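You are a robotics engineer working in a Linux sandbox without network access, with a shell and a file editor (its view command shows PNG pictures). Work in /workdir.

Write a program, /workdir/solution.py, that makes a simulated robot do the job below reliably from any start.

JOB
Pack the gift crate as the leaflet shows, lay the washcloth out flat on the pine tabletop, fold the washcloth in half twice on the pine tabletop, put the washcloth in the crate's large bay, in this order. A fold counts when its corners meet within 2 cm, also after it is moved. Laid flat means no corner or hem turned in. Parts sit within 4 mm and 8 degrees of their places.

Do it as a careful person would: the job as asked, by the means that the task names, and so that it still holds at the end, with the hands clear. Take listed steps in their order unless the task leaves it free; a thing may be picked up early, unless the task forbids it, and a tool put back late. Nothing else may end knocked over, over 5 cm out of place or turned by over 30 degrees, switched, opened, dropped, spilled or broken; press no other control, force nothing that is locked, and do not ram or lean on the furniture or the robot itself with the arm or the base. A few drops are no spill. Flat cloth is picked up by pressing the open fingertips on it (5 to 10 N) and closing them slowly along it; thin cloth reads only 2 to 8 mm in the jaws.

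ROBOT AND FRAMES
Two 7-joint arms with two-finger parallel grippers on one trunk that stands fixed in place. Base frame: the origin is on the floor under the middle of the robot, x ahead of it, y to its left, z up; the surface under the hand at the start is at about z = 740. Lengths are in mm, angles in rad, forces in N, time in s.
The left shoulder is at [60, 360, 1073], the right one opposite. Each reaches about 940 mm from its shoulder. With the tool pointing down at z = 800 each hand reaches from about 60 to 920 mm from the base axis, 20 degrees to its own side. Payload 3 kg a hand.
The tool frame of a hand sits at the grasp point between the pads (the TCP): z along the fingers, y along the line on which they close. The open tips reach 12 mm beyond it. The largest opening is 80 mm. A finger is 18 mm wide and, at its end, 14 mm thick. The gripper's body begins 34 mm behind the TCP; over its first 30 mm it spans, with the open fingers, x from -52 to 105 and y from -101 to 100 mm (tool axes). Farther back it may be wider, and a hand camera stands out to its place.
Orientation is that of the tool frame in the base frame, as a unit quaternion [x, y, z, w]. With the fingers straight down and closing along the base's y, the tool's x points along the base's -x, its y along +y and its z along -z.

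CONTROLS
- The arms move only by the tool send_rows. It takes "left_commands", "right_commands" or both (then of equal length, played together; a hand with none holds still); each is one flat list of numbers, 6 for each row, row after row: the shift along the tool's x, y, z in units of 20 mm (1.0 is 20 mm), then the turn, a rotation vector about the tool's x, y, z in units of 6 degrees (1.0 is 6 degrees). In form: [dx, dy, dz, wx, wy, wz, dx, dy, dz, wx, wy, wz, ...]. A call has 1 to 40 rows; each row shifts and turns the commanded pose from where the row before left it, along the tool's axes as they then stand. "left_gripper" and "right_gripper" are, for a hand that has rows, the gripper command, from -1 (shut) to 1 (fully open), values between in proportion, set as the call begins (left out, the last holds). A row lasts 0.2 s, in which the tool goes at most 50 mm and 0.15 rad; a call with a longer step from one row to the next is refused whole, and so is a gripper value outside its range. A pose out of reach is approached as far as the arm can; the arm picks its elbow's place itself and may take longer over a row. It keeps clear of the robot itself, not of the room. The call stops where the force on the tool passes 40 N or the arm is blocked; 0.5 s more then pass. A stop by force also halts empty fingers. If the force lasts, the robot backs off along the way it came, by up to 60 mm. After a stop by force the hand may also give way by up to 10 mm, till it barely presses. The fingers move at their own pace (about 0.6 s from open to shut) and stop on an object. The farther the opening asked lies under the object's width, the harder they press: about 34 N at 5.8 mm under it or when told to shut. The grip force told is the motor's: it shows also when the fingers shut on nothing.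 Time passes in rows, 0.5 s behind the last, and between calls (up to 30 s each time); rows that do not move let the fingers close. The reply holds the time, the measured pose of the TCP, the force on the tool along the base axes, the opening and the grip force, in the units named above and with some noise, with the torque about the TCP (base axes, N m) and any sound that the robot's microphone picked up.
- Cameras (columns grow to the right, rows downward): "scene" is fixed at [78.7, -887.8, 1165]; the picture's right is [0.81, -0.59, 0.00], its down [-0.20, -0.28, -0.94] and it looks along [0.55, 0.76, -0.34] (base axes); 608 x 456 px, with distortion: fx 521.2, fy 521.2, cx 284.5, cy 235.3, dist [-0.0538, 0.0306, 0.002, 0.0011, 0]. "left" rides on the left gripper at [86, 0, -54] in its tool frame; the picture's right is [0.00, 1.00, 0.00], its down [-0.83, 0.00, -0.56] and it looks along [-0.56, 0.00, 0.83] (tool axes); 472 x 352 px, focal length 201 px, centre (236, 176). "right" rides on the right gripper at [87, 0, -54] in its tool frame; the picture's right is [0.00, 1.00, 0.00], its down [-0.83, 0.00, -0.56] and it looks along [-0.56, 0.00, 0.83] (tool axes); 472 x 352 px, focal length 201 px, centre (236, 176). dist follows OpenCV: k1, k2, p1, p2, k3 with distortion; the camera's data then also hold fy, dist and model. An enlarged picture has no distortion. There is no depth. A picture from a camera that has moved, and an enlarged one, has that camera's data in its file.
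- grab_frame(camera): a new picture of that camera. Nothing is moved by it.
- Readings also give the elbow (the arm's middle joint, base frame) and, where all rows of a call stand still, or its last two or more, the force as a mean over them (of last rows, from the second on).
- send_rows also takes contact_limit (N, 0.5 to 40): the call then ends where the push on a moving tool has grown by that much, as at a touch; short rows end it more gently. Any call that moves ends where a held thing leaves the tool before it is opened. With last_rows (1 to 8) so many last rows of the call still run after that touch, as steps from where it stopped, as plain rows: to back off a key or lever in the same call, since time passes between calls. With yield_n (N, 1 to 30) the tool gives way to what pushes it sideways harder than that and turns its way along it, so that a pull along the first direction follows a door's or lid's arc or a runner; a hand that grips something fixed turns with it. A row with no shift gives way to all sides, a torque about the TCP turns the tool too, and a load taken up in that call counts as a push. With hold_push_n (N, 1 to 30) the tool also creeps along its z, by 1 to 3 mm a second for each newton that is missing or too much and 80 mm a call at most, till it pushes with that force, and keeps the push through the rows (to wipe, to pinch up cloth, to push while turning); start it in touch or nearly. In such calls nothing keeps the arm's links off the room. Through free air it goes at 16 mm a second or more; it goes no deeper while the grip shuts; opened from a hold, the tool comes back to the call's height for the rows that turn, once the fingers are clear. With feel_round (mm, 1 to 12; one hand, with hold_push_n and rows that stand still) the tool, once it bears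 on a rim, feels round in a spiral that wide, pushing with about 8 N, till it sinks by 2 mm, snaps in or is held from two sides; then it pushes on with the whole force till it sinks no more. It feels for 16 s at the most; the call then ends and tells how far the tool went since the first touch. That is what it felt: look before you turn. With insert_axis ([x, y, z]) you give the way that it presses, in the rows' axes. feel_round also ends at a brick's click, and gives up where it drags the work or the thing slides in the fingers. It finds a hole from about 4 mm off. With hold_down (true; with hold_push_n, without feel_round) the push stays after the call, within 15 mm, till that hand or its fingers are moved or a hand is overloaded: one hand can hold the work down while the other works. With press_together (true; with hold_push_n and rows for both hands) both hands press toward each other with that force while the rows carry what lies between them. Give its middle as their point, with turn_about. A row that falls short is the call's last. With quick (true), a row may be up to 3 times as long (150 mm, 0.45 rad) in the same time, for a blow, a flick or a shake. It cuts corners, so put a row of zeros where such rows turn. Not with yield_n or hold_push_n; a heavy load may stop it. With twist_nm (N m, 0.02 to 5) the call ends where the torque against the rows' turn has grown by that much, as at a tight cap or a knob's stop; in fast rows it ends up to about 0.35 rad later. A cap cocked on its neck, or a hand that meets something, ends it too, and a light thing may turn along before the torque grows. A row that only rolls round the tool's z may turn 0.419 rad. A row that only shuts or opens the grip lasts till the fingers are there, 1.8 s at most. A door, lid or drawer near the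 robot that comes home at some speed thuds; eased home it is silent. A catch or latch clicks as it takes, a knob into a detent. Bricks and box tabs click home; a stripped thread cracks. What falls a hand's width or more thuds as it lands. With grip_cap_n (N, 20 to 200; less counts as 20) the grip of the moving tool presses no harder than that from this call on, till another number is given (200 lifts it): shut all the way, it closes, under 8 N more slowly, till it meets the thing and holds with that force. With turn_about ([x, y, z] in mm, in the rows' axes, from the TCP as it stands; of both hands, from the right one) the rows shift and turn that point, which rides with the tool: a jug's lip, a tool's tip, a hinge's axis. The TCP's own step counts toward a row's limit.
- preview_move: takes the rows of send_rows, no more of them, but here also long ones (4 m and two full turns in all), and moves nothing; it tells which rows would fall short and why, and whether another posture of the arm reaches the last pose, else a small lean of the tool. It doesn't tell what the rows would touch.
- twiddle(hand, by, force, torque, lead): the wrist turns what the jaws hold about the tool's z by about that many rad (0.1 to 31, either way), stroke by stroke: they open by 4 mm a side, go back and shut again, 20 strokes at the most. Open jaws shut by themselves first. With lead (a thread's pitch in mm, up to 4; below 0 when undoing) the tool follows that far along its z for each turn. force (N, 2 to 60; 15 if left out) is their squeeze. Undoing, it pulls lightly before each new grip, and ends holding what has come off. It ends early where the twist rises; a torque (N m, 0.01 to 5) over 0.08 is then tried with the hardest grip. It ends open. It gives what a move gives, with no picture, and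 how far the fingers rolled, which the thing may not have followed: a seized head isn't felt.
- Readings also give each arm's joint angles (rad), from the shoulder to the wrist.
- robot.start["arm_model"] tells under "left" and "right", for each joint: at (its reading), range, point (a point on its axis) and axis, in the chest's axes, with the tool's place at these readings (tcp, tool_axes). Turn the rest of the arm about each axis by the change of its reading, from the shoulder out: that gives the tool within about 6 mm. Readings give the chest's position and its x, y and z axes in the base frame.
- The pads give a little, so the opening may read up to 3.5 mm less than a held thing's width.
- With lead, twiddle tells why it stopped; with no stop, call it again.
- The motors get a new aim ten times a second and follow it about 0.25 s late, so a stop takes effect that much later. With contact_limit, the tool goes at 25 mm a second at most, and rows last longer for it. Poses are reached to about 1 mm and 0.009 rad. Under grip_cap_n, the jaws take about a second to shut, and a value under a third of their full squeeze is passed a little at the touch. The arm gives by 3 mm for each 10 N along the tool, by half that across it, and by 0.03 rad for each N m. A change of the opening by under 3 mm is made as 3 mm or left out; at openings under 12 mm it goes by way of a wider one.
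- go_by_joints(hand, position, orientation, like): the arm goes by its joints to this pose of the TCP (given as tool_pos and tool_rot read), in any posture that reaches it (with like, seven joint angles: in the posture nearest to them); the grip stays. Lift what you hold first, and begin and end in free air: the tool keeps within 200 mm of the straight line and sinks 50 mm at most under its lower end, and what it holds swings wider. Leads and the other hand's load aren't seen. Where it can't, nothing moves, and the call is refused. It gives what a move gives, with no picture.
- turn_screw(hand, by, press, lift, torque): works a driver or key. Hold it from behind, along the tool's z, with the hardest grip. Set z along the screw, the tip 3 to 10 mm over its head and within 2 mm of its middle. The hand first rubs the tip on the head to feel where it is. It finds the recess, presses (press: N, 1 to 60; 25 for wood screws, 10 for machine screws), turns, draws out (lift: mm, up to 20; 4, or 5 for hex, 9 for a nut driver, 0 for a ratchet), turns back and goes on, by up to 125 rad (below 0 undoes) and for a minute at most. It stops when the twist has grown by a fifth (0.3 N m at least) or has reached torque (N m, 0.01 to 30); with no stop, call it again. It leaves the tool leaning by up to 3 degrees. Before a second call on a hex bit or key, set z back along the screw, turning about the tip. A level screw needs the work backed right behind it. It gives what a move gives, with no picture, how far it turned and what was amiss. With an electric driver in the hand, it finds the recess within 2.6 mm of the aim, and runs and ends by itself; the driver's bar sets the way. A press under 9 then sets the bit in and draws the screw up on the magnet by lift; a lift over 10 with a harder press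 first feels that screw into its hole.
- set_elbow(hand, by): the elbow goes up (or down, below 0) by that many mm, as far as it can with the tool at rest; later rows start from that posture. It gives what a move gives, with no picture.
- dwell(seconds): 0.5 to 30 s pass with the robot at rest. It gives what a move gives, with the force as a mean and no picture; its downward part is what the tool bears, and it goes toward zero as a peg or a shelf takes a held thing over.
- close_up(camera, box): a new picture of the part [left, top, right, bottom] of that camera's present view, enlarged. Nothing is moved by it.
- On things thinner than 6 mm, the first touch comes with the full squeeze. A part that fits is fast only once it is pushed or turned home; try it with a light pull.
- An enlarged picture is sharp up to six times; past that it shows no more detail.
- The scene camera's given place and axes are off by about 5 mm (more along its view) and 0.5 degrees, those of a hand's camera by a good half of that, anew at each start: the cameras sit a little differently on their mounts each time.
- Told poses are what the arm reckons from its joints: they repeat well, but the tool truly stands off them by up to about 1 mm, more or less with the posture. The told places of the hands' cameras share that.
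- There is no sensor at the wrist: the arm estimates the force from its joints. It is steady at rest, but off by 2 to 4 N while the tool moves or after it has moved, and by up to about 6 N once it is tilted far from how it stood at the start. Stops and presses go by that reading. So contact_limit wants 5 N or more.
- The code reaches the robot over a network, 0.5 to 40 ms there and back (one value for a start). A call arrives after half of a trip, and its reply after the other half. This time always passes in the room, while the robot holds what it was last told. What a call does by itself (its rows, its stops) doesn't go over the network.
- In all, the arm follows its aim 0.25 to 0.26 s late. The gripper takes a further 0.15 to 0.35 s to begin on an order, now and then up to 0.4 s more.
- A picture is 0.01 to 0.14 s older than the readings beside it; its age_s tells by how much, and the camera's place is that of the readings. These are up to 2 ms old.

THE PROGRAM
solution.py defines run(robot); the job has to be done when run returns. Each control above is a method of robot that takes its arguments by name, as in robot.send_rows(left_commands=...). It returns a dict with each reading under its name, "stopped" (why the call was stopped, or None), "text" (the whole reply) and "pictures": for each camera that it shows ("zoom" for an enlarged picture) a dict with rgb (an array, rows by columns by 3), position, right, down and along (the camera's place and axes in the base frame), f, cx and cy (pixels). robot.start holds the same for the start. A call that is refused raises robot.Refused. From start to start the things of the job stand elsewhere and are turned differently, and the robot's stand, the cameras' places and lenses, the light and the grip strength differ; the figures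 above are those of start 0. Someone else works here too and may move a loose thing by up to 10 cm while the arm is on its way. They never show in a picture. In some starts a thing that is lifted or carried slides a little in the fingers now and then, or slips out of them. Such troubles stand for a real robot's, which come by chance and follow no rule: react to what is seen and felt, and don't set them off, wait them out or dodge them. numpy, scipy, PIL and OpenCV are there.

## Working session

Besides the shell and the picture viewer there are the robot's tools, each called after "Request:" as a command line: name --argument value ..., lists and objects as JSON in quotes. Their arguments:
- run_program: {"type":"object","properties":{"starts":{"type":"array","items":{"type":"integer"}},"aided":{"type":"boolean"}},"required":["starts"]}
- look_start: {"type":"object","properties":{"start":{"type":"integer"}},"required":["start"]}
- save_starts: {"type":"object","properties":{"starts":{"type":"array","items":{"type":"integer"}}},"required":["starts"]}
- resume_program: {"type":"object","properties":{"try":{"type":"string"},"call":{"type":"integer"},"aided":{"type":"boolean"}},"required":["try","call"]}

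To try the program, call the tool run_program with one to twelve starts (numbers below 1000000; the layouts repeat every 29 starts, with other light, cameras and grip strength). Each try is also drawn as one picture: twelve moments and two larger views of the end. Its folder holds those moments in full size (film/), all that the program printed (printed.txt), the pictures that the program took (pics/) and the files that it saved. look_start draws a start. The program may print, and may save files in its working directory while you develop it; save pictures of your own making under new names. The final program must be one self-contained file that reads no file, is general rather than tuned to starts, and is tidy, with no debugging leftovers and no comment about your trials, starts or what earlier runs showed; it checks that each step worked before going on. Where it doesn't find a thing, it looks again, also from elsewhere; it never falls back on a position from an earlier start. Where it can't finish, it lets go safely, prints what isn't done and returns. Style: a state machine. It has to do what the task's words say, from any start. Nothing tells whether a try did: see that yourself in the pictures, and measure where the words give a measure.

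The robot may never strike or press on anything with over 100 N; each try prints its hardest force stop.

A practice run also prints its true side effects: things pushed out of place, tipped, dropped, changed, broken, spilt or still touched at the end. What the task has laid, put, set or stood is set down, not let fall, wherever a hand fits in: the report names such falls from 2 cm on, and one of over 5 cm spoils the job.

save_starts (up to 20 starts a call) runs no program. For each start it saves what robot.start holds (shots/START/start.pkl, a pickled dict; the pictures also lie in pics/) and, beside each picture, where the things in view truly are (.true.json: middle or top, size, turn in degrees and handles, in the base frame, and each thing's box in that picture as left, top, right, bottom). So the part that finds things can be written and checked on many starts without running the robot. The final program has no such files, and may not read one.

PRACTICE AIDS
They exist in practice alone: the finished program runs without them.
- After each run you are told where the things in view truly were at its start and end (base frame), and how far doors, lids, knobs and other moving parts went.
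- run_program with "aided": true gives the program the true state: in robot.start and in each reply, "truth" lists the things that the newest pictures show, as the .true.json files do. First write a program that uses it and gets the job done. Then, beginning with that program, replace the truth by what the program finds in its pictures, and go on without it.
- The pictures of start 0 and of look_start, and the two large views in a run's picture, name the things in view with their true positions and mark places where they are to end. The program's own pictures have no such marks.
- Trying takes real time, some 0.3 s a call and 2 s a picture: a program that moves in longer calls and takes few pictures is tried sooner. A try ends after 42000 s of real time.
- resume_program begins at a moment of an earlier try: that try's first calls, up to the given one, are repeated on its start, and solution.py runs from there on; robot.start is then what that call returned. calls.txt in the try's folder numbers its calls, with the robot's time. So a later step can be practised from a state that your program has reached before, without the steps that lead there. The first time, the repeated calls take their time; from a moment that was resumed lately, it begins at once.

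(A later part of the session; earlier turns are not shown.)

```bash
cd /workdir && ls && wc -l src/* && cat build.sh && cat dev/v4.py
```

```text
build.sh
dev
mont.py
pics
runs
shots
show.py
solution.py
src
start0
tmp
tr.py
   320 src/a_base.py
   191 src/b_see.py
   376 src/c_things.py
    89 src/d_plan.py
   182 src/e_scene.py
   202 src/f_pack.py
   144 src/g_shape.py
   387 src/h_cloth.py
   150 src/i_job.py
  2041 total
#!/bin/bash
# dev build: build.sh [variant file]; final: build.sh final
cd /workdir
if [ "$1" = final ]; then cat src/*.py > solution.py; else cat src/*.py dev/trace.py dev/hook.py $1 > solution.py; fi
python3 -c "import solution" && wc -l solution.py
def topple(J,p,turn,rng):
    S,P=J.scene,J.packer; B=S.bodies(but=p); w=2*p.half[0]; G=[g for g in p.grips if g[1]==w]; opts=[]
    takes=grips_at('right',p,p.spot,B,16,range(-30,35,5),G)
    for spot in S.free_spots(p,False,3):
        for sg in (-1,1):
            L=grips_at('right',p,spot,B,16,{q+sg*turn for q,_ in takes},[(y,w,0) for y in range(0,360,30)])
            opts+=[Transfer('right',p,spot,g,t,l) for g in takes for t in takes[g] for l in L.get((g[0]+sg*turn,w),())]
    if not opts: print('NOTOPPLE',p.name,turn); return
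    P.move=m=min(opts,key=lambda m:m.cost+4*np.cos(np.radians(m.leave.yaw-rng))); P.pick(); P.carry_to(m.leave.shifted(UP*22)); P.lower(m.leave.shifted(UP*-1)); ax=np.diff(P.held([(0,0,0),(0,0,1)]),axis=0)[0]
    c=P.held([(0,0,p.height/2)])[0]; P.release(16); v=S.view_of('right',rectangle(c[:2],(70,70),760),90,200)
    T=[t for t in J.arms.robot.last if t['name'].endswith(p.name.split()[-1])]; t=min(T,key=lambda t:np.linalg.norm(t['centre']-c),default=None)
    print('TOPPLED',p.name,turn,'az',round(bearing(ax)),c,t and (t['centre'],t['yaw'],t['tilt']))
    if t:
        p.spot=np.r_[t['centre'][:2],bearing(ax),0]
        if t['tilt']>20: p.posture=Toppled(p)
        for tu,pi in ((0,0),(90,0),(180,0),(60,25)):
            try: S.view_of('right',placed(p.posture.hull(25),p.spot),tu,150,pi)
            except Trouble as e: print(e)
def variant(J,n):
    rng=np.random.default_rng(n)
    def pick():
        S=J.scene; S.rest=S.parts[0].rest()
        for k in (3,4,5,6,2,1):
            try: topple(J,S.parts[k],55 if k<4 else [[20,25,30,35],[40,45,55,65],[75,85,90,95]][k-4][n%4],rng.uniform(0,360))
            except Trouble as e: print('FAILED',e); J.packer.put_back()
        print('SURVEY'); S.survey(); S.survey(0)
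    J.pick=pick
```

```bash
cd /workdir && cat src/a_base.py src/b_see.py
```

```text
import collections
import contextlib
import functools
import itertools

import cv2
import numpy as np
from scipy import ndimage
from scipy.optimize import least_squares
from scipy.spatial.transform import Rotation

HANDS = ("left", "right")
SHOULDER = {"left": np.array([60.0, 360.0, 1073.0]), "right": np.array([60.0, -360.0, 1073.0])}
TABLE_Z = 740.0
TIP = 12.0                      # fingertips beyond the TCP
CAMERA = np.array([86.0, 0.0, -54.0])   # in the tool frame
UPPER_ARM, FOREARM = 326.6, 392.8
FOREARM_CRANK = 0.212           # between the forearm's axis and the line from elbow to wrist
WRIST_BEND = 12.0               # a straighter wrist may flip over
WRIST_REACH = 706.0             # shoulder to wrist, a little short of the straight arm
WRIST_ROOM = 280.0              # the least that the wrist stays ahead of the shoulder
WRIST_ROLL = (-3.648, 2.077)    # range of the last joint
ELBOW_ROLL = 0.45               # of the third joint, with the elbow up and a little out
DOWN = np.diag([-1.0, 1.0, -1.0])
UP = np.array([0.0, 0.0, 1.0])


class Trouble(Exception):
    """A step did not work; the state machine decides whether to try it again."""


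# ---------------------------------------------------------------- geometry

def other(hand):
    return HANDS[hand == "left"]


def unit(v):
    return np.asarray(v, float) / max(np.linalg.norm(v), 1e-9)


def wrap(angle, period=360.0):
    return (angle + period / 2) % period - period / 2


def bearing(v):
    return float(np.degrees(np.arctan2(v[1], v[0])))


def heading(angle):
    return np.array([np.cos(np.radians(angle)), np.sin(np.radians(angle))])


def about_z(angle):
    return Rotation.from_euler("z", angle, degrees=True).as_matrix()


def at(xy, height):
    """The point that lies so high above the tabletop."""
    return np.array([xy[0], xy[1], TABLE_Z + height])


class Pose:
    """A tool pose: position, yaw from the straight-down stance, and the way the fingers lean (degrees)."""

    def __init__(self, pos, yaw=0.0, lean=(0.0, 0.0)):
        self.pos, self.yaw, self.lean = np.array(pos, float), float(yaw), np.array(lean, float)

    @classmethod
    def from_matrix(cls, pos, rot, yaw_near):
        lean = unit(rot[:2, 2]) * np.degrees(np.arccos(np.clip(-rot[2, 2], -1, 1)))
        turn = cls(pos, 0, lean).tilt.T @ rot @ DOWN
        return cls(pos, yaw_near + wrap(bearing(turn[:, 0]) - yaw_near), lean)

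    @property
    def tilt(self):
        return Rotation.from_rotvec(np.radians([self.lean[1], -self.lean[0], 0])).as_matrix()

    @property
    def rot(self):
        return self.tilt @ about_z(self.yaw) @ DOWN

    def shifted(self, by):
        return Pose(self.pos + np.pad(np.asarray(by, float), (0, 3 - len(by))), self.yaw, self.lean)

    def raised_to(self, height):
        return Pose(at(self.pos, height), self.yaw, self.lean)

    def toward(self, other, share):
        return Pose(self.pos + (other.pos - self.pos) * share, self.yaw + (other.yaw - self.yaw) * share,
                    self.lean + (other.lean - self.lean) * share)

    def place(self, points):
        """Points of the tool frame in the base frame."""
        return np.asarray(points, float) @ self.rot.T + self.pos


def yaw_range(hand, pos, margin=14.0):
    """The yaws that the wrist allows at a place."""
    out = bearing(np.asarray(pos)[:2] - SHOULDER[hand][:2])
    low, high = np.degrees(WRIST_ROLL) if hand == "left" else -np.degrees(WRIST_ROLL[::-1])
    return out + low + margin, out + high - margin


def allowed_yaws(hand, pos, yaw, period=360.0, margin=14.0):
    low, high = yaw_range(hand, pos, margin)
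    return list(np.arange(low + (yaw - low) % period, high, period))


def wrist_bend(wrist, along):
    """How far (degrees) the tool is bent down or aside from the forearm, with the elbow up."""
    far, out = np.linalg.norm(wrist), unit(wrist[:2])
    elbow = np.arccos(np.clip((FOREARM ** 2 + far ** 2 - UPPER_ARM ** 2) / (2 * FOREARM * far), -1, 1))
    forearm = np.arccos(-wrist[2] / far) - elbow - FOREARM_CRANK
    aside = np.arcsin(abs(along[1] * out[0] - along[0] * out[1]))
    return np.degrees(forearm - np.arctan2(along[:2] @ out, -along[2]) + 0.6 * aside)


def reach_left(hand, pose):
    """How much farther the arm could stretch, draw in or straighten its wrist; below zero the pose is out of reach."""
    along = pose.rot[:, 2]
    flange = pose.pos - 207.0 * along - SHOULDER[hand]
    wrist = flange - 88.0 * unit(flange - along * (flange @ along))
    return min(WRIST_REACH - np.linalg.norm(wrist), flange[0] - WRIST_ROOM, 3.0 * (wrist_bend(wrist, along) - WRIST_BEND))


def leaned_to_reach(hand, pose, most=50.0):
    """The pose with the fingers leaned away from the shoulder just as far as the reach needs."""
    out = unit((pose.pos - SHOULDER[hand])[:2])
    leaned = (Pose(pose.pos, pose.yaw, pose.lean + out * angle) for angle in np.arange(0.0, most + 1, 2.0))
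    return max(leaned, key=lambda p: min(reach_left(hand, p), 0.0))


def viewing_pose(hand, target, yaw, distance, pitch=0.0):
    """A pose in reach from which the hand's camera has the target in the clear part of its picture."""
    out = unit((target - SHOULDER[hand])[:2])
    sight = CAMERA + distance * unit([-0.33, 0.0, 0.95])
    poses = (Pose(target, yaw, heading(yaw) * pitch + out * angle) for angle in sorted(range(-30, 50, 2), key=abs))
    return max((pose.shifted(-pose.rot @ sight) for pose in poses), key=lambda pose: min(reach_left(hand, pose), 15.0))


class View:
    """A picture with its camera."""

    def __init__(self, picture, mount=None):
        self.rgb = picture["rgb"]
        self.f, self.centre = picture["f"], np.array([picture["cx"], picture["cy"]]) - 0.5
        self.told_pos = np.array(picture["position"], float)
        axes = np.column_stack([picture[k] for k in ("right", "down", "along")])
        self.told_axes = Rotation.from_matrix(axes).as_matrix()
        self.correct(np.zeros(6) if mount is None else mount)

    def correct(self, mount):
        """Apply the camera's error on its mount: a shift and a turn in its own axes."""
        self.pos = self.told_pos + self.told_axes @ mount[:3]
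        self.axes = self.told_axes @ Rotation.from_rotvec(mount[3:]).as_matrix()

    def pixels(self, points):
        seen = (np.asarray(points, float) - self.pos) @ self.axes
        return seen[..., :2] / np.maximum(seen[..., 2:], 1e-3) * self.f + self.centre

    def rays(self, pixels):
        flat = (np.asarray(pixels, float) - self.centre) / self.f
        rays = np.concatenate([flat, np.ones_like(flat[..., :1])], -1) @ self.axes.T
        return rays / np.linalg.norm(rays, axis=-1, keepdims=True)

    def on_level(self, pixels, height):
        rays = self.rays(pixels)
        return self.pos + rays * (TABLE_Z + height - self.pos[2]) / np.minimum(rays[..., 2:], -1e-3)

    def shows(self, points, margin=0.0):
        px = self.pixels(points)
        return np.all((px >= margin) & (px <= np.array(self.rgb.shape[1::-1]) - 1 - margin), -1)

    def behind_fingers(self, points):
        """Whether the points lie in the part of the picture that the hand itself takes up."""
        seen = (np.asarray(points, float) - self.pos) @ self.axes
        return seen[..., 1] > 0.2 * seen[..., 2]

    @staticmethod
    def read(image, pixels):
        px = np.clip(pixels, -1e4, 1e4).astype(np.float32)
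        return cv2.remap(image, px[..., 0], px[..., 1], cv2.INTER_LINEAR, borderMode=cv2.BORDER_REPLICATE)

    def sample(self, points, image=None):
        return self.read(self.rgb if image is None else image, self.pixels(points))


class Grid:
    """A raster over the table: rows run along x, columns along y."""

    def __init__(self, low, high, step=1.0):
        self.low, self.step = np.array(low, float), step
        self.xy = np.stack(np.meshgrid(*(np.arange(a, b, step) for a, b in zip(low, high)), indexing="ij"), -1)

    def level(self, height):
        return np.concatenate([self.xy, np.full_like(self.xy[..., :1], TABLE_Z + height)], -1)

    def to_table(self, cells):
        """OpenCV's (column, row) as (x, y)."""
        return np.asarray(cells, float)[..., ::-1] * self.step + self.low

    def read(self, image, xy):
        cells = np.moveaxis((np.asarray(xy, float) - self.low) / self.step, -1, 0)
        return ndimage.map_coordinates(image.astype(np.float32), cells.reshape(2, -1), order=1).reshape(cells.shape[1:])


# ---------------------------------------------------------------- the robot

class Arms:
    """The robot's controls in terms of poses in the base frame."""

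    def __init__(self, robot):
        self.robot, self.now = robot, robot.start
        self.mount = {hand: np.zeros(6) for hand in HANDS}
        self.aim = {hand: self.pose(hand) for hand in HANDS}    # where the next rows begin
        self.readings = dict.fromkeys(HANDS, 1)                 # how many readings that rests on

    def pose(self, hand):
        pos = np.array(self.now[hand + "_tool_pos"])
        roll = np.degrees(self.now[hand + "_joint angles"][6])
        near = bearing(pos - SHOULDER[hand]) + (roll if hand == "left" else -roll)
        return Pose.from_matrix(pos, Rotation.from_quat(self.now[hand + "_tool_rot"]).as_matrix(), near)

    def gap(self, hand):
        return self.now[hand + "_finger_gap"]

    def force(self, hand):
        return np.array(self.now.get(hand + "_mean force", self.now[hand + "_wrist_force"]))

    def height(self, hand):
        return self.pose(hand).pos[2] - TABLE_Z

    def send(self, poses, gap=None, **options):
        """Play one row for each pose, with one hand or both; returns why the call was stopped, if it was."""
        for hand, own in poses.items():
            options[hand + "_commands"] = self.rows([self.aim[hand]] + own)
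            opening = gap.get(hand) if isinstance(gap, dict) else gap
            if opening is not None:
                options[hand + "_gripper"] = float(np.clip(opening / 40.0 - 1, -1, 1))
        self.now = self.robot.send_rows(**options)
        stopped = self.now["stopped"] or ("out of reach" if "out of reach" in self.now["text"] else None)
        for hand, own in poses.items():
            self.track(hand, None if stopped or "hold_push_n" in options else own[-1])
        return stopped

    def track(self, hand, goal):
        """Each move ends a little off its aim, so the aim is averaged over the readings since the last stop."""
        read = self.pose(hand)
        if goal is None or np.linalg.norm(goal.pos - read.pos) + abs(goal.yaw - read.yaw) > 2.5:
            self.aim[hand], self.readings[hand] = read, 0
        elif goal is not self.aim[hand]:
            self.readings[hand] = min(self.readings[hand] + 1, 5)
            self.aim[hand] = goal.toward(read, 1 / self.readings[hand])

    def wait(self, hands, rows=1, **options):
        return self.send({hand: [self.aim[hand]] * rows for hand in ([hands] if hands in HANDS else hands)}, **options)

    def move(self, paths, step=46.0, rest=0, **options):
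        """Lead the hands in step through their waypoints; `step` is mm a row, for all legs or for each."""
        paths = {hand: [path] if isinstance(path, Pose) else list(path) for hand, path in paths.items()}
        legs = max(map(len, paths.values()))
        paths = {hand: [self.aim[hand]] + path + path[-1:] * (legs - len(path)) for hand, path in paths.items()}
        poses = {hand: [] for hand in paths}
        for leg, length in enumerate(np.broadcast_to(step, legs)):
            ends = [path[leg:leg + 2] for path in paths.values()]
            count = int(np.ceil(max(max(np.linalg.norm(b.pos - a.pos) / length, 0.1,
                                        (abs(b.yaw - a.yaw) + np.linalg.norm(b.lean - a.lean)) / 8.4)
                                    for a, b in ends)))
            for hand, (a, b) in zip(paths, ends):
                poses[hand] += [a.toward(b, (k + 1) / count) for k in range(count)]
        poses = {hand: own + own[-1:] * rest for hand, own in poses.items()}
        for first in range(0, max(map(len, poses.values())), 40):
            stopped = self.send({hand: own[first:first + 40] for hand, own in poses.items()}, **options)
            if stopped:
                return stopped
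        return None

    def relax(self, hand):
        """Bring an elbow that has wandered aside back up; the tool has to be in free air."""
        joints, pose = np.array(self.now[hand + "_joint angles"]), self.pose(hand)
        if abs(joints[2] - ELBOW_ROLL) > 0.5:
            joints[[0, 2, 4]] = joints[0] + joints[2] - ELBOW_ROLL, ELBOW_ROLL, 0.0
            with contextlib.suppress(self.robot.Refused):
                self.now = self.robot.go_by_joints(hand=hand, position=pose.pos.tolist(), like=joints.tolist(),
                                                   orientation=list(self.now[hand + "_tool_rot"]))
                self.track(hand, None)

    @staticmethod
    def rows(poses):
        rows = []
        for a, b in itertools.pairwise(poses):
            shift = a.rot.T @ (b.pos - a.pos)
            turn = Rotation.from_matrix(a.rot.T @ b.rot).as_rotvec()
            shift *= min(1.0, 49.5 / max(np.linalg.norm(shift), 1e-9))
            turn *= min(1.0, 0.149 / max(np.linalg.norm(turn), 1e-9))
            rows += np.round(np.r_[shift / 20.0, np.degrees(turn) / 6.0], 6).tolist()
        return rows

    def look(self, hand, points=None, margin=6.0):
        """A picture from a hand's camera, enlarged to the given points if there are any."""
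        if points is None:
            return View(self.robot.grab_frame(camera=hand)["pictures"][hand], self.mount[hand])
        whole = self.camera_at(hand, self.pose(hand))
        size = np.array(whole.rgb.shape[1::-1])
        px = whole.pixels(points)
        low = np.clip(px.min(0) - margin, 0, size - 24)
        high = np.clip(px.max(0) + margin, low + 24, size)
        reply = self.robot.close_up(camera=hand, box=[int(v) for v in np.r_[low, high]])
        return View(reply["pictures"]["zoom"], self.mount[hand])

    def camera_at(self, hand, pose):
        """Where a hand's camera would be, with the tool at this pose."""
        start = self.robot.start
        view = View(start["pictures"][hand])
        turn = pose.rot @ Rotation.from_quat(start[hand + "_tool_rot"]).as_matrix().T
        view.told_pos = pose.pos + turn @ (view.told_pos - start[hand + "_tool_pos"])
        view.told_axes = turn @ view.told_axes
        view.correct(self.mount[hand])
        return view


# ---------------------------------------------------------------- seeing edges

def strokes(corners, length=4.0, closed=False, trim=0.0):
    """A line through the corners, cut into short strokes (n x 2 x 3); `trim` is left out at each corner."""
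    corners = np.asarray(corners, float)
    cut = []
    for a, b in itertools.pairwise(np.vstack([corners, corners[:1]]) if closed else corners):
        a, b = a + unit(b - a) * trim, b - unit(b - a) * trim
        cut += itertools.pairwise(np.linspace(a, b, int(np.linalg.norm(b - a) / length + 1.99)))
    return np.array(cut)


def ring(xy, radius, height, count=28, start=0.0, sweep=360.0):
    """Strokes along a level circle, counter-clockwise."""
    radius /= np.cos(np.radians(sweep / count / 2))
    points = np.r_[xy, height] + radius * np.pad(heading(start + np.linspace(0, sweep, count + 1)).T, ((0, 0), (0, 1)))
    return np.stack([points[:-1], points[1:]], 1)


def rectangle(xy, half, height):
    """The corners of a level rectangle, counter-clockwise."""
    return np.c_[np.add(xy, np.multiply(half, [(1, 1), (-1, 1), (-1, -1), (1, -1)])), [height] * 4]


def placed(points, spot):
    """Points of a thing's own frame, with the thing at the spot (x, y, yaw, height of its foot)."""
    return np.asarray(points, float) @ about_z(spot[2]).T + at(spot, spot[3])


def own_frame(points, spot):
    return (np.asarray(points, float) - at(spot, spot[3])) @ about_z(spot[2])


class Edges:
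    """Where a picture shows an edge near each stroke of an outline.

    In an image of one channel the edge has to rise to the stroke's right; in one of several any change counts.
    """
    CONTRAST = 0.025

    def __init__(self, view, image, outline, reach):
        self.view = view
        ends = view.pixels(outline)
        along = ends[:, 1] - ends[:, 0]
        self.normal = along[:, ::-1] * [-1, 1] / np.maximum(np.linalg.norm(along, axis=1, keepdims=True), 1e-6)
        self.scale = (outline.mean(1) - view.pos) @ view.axes[:, 2] / view.f
        blur = max(0.3, 0.7 * np.median(self.scale))
        step = blur / 2
        offsets = np.arange(-np.ceil(reach / step) - 5, np.ceil(reach / step) + 6) * step
        across = self.normal[:, None] * (offsets / self.scale[:, None])[..., None]
        profile = np.mean([view.read(image, (ends[:, 0] + along * share)[:, None] + across)
                           for share in (0.1, 0.3, 0.5, 0.7, 0.9)], 0)
        slope = ndimage.gaussian_filter1d(profile, 2.0, axis=1, order=1) / step
        slope = np.linalg.norm(slope, axis=2) if slope.ndim == 3 else slope
        peaks = (slope[:, 5:-5] >= slope[:, 4:-6]) & (slope[:, 5:-5] > slope[:, 6:-4]) & (slope[:, 5:-5] > 0)
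        best = 5 + np.argmax(slope[:, 5:-5] * peaks * (1 - 0.4 * (offsets[5:-5] / reach) ** 2), 1)
        before, peak, after = (slope[np.arange(len(best)), best + k] for k in (-1, 0, 1))
        shift = offsets[best] + step * np.clip((after - before) / (2 * np.maximum(2 * peak - before - after, 1e-9)), -1, 1)
        self.pixels = ends.mean(1) + self.normal * (shift / self.scale)[:, None]
        self.open = view.shows(outline.mean(1), 3.0)
        self.strength = np.where(peaks.any(1) & self.open, peak, 0.0)
        self.distinct = self.strength * blur > self.CONTRAST * (1.0 if image.ndim == 3 else profile.mean(1))
        self.weight = np.minimum(1.0, self.strength / (np.percentile(self.strength[self.open], 70) + 1e-9)
                                 ) if self.open.any() else self.strength

    def misses(self, outline):
        """How far (mm) each stroke lies from its edge."""
        return np.sum((self.view.pixels(outline.mean(1)) - self.pixels) * self.normal, 1) * self.scale

    def hits(self, outline, within):
        return (np.abs(self.misses(outline)) < within) & self.distinct


def fit_outline(sights, place, guess, reaches, leeway):
    """Lay outlines on the edges in pictures.

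    Each sight is (view, image, outline); place(parameters, view, outline) puts the outline in the base frame, and
    `leeway` is how far each parameter may stray. Returns them and the share of strokes that found their edge.
    """
    found = guess = np.array(guess, float)
    sights = [sight for sight in sights if len(sight[2]) >= 8]
    if not sights:
        return found, 0.0
    for reach in reaches:
        edges = [(Edges(view, image, place(found, view, own), reach), own) for view, image, own in sights]

        def misfit(trial):
            misses = np.concatenate([e.misses(place(trial, e.view, own)) for e, own in edges]) / (reach / 4)
            damped = np.sign(misses) * np.sqrt(np.log1p(misses ** 2)) * np.concatenate([e.weight for e, _ in edges])
            return np.r_[damped, (trial - guess) / leeway]

        found = least_squares(misfit, found, x_scale=leeway, max_nfev=15).x
    hits = sum(e.hits(place(found, e.view, own), reaches[-1] / 2).sum() for e, own in edges)
    return found, hits / max(sum(e.open.sum() for e, _ in edges), 12)


def fit_spot(sights, spot, reaches, leeway):
    """Like fit_outline, for a thing that stands level."""
    found, share = fit_outline(sights, lambda trial, view, own: placed(own, np.r_[trial, spot[3]]),
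                               spot[:3], reaches, leeway)
    return np.r_[found, spot[3]], share


# ---------------------------------------------------------------- seeing colours and shapes

def brightness(view):
    return view.rgb.astype(np.float32).mean(2)


def tones(view, blur=0.5):
    """Per pixel: lightness, redness and blueness as logarithms; the last two hardly change in shadow."""
    red, green, blue = np.moveaxis(np.log(cv2.GaussianBlur(view.rgb.astype(np.float32), (0, 0), blur) + 6), -1, 0)
    return np.dstack([0.6 * green, 2 * (red - green), blue - green])


def ramp(values, low, high):
    return np.clip((values - low) / (high - low), 0, 1).astype(np.float32)


def colours(view, white):
    """How well each pixel matches each colour of the job, from 0 to 1; `white` is the camera's tone for white."""
    _, redness, blueness = np.moveaxis(tones(view, 1.0) - white, -1, 0)
    rosy = redness / 2 + 0.55 * blueness        # zero for white and for pine of any shade
    lit = ramp(brightness(view), 10, 22)
    unclipped = ramp(view.rgb.max(2).astype(float), 252, 244)
    return {
        "green": ramp(rosy, -0.2, -0.35) * ramp(blueness, 0.05, -0.05) * lit,
        "blue": ramp(blueness, 0.08, 0.18) * ramp(redness, -0.2, -0.4) * lit,
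        "pink": ramp(rosy, 0.2, 0.35) * ramp(blueness, 0.0, 0.08) * ramp(redness / 2 - blueness, -0.02, 0.06) * lit,
        "purple": ramp(blueness, 0.1, 0.3) * ramp(redness, -0.25, -0.05) * ramp(blueness - redness / 2, -0.25, -0.1) * lit,
        "red": ramp(rosy, 0.25, 0.45) * ramp(blueness, 0.0, -0.08) * lit,
        "orange": ramp(blueness, -0.5, -0.65) * ramp(rosy, 0.1, 0.04) * lit,
        "white": ramp(np.hypot(redness / 2, blueness), 0.16, 0.07) * lit,
        "pale": ramp(rosy, -0.01, -0.08) * ramp(rosy, -0.35, -0.22) * ramp(blueness, 0.0, -0.1) * lit
                * ramp(redness, 0.5, 0.35) * (0.6 + 0.4 * unclipped),
        "brown": ramp(rosy, 0.04, 0.1) * ramp(blueness, -0.25, -0.42) * lit,
        "pine": ramp(np.abs(rosy), 0.15, 0.09) * ramp(blueness, -0.14, -0.22) * unclipped + (1 - unclipped) * 0.8,
    }


def edge_directions(image, softness):
    """The gradient of a raster along x and y, with all but the faintest edges brought to the same strength."""
    slopes = np.stack([ndimage.gaussian_filter(image, 0.9, order=order) for order in ((1, 0), (0, 1))], -1)
    return slopes / (np.linalg.norm(slopes, axis=-1, keepdims=True) + softness)


def mosaic(views, images, points):
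    """The mean of what the views show at the points."""
    shown = [view.shows(points) & ~view.behind_fingers(points) for view in views]
    total = sum(view.sample(points, image) * own for view, image, own in zip(views, images, shown))
    return (total / np.maximum(sum(shown), 1)).astype(np.float32)


def match(grid, layers, radius, yaws, allowed=True):
    """The x, y and yaw at which a pattern fits best, and its score.

    Each layer is a raster and a function that gives its weights at points of the pattern's own frame.
    """
    cells = np.ceil(radius / grid.step)
    own = Grid([-cells * grid.step] * 2, [(cells + 0.5) * grid.step] * 2, grid.step)
    scores = np.array([sum(cv2.filter2D(raster, -1, weights(own.xy @ about_z(yaw)[:2, :2]).astype(np.float32),
                                        borderType=cv2.BORDER_CONSTANT) for raster, weights in layers)
                       for yaw in yaws]) * allowed
    turn, *cell = np.unravel_index(np.argmax(scores), scores.shape)
    return np.r_[grid.xy[tuple(cell)], yaws[turn]], float(scores.max())


def box_distance(points, half, rounding=0.0):
    over = np.abs(points) - np.asarray(half) + rounding
    return np.linalg.norm(np.maximum(over, 0), axis=-1) + np.minimum(over.max(-1), 0) - rounding


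def patch(half, rounding, between, weight):
    """Weights that average over the band lying `between` two distances from a rounded rectangle."""
    def weights(xy):
        distance = box_distance(xy, half, rounding)
        inside = (distance >= between[0]) & (distance <= between[1])
        return weight * inside / inside.sum()
    return weights


def disc(inner, outer, weight):
    return patch((0, 0), 0, (inner, outer), weight)


def border(places, values):
    """The place at which the values rise most sharply, and by how much."""
    rise = ndimage.gaussian_filter1d(values, 1.5, order=1) * 1.5 * np.sqrt(2 * np.pi)
    return float(places[np.argmax(rise)]), float(rise.max())
```

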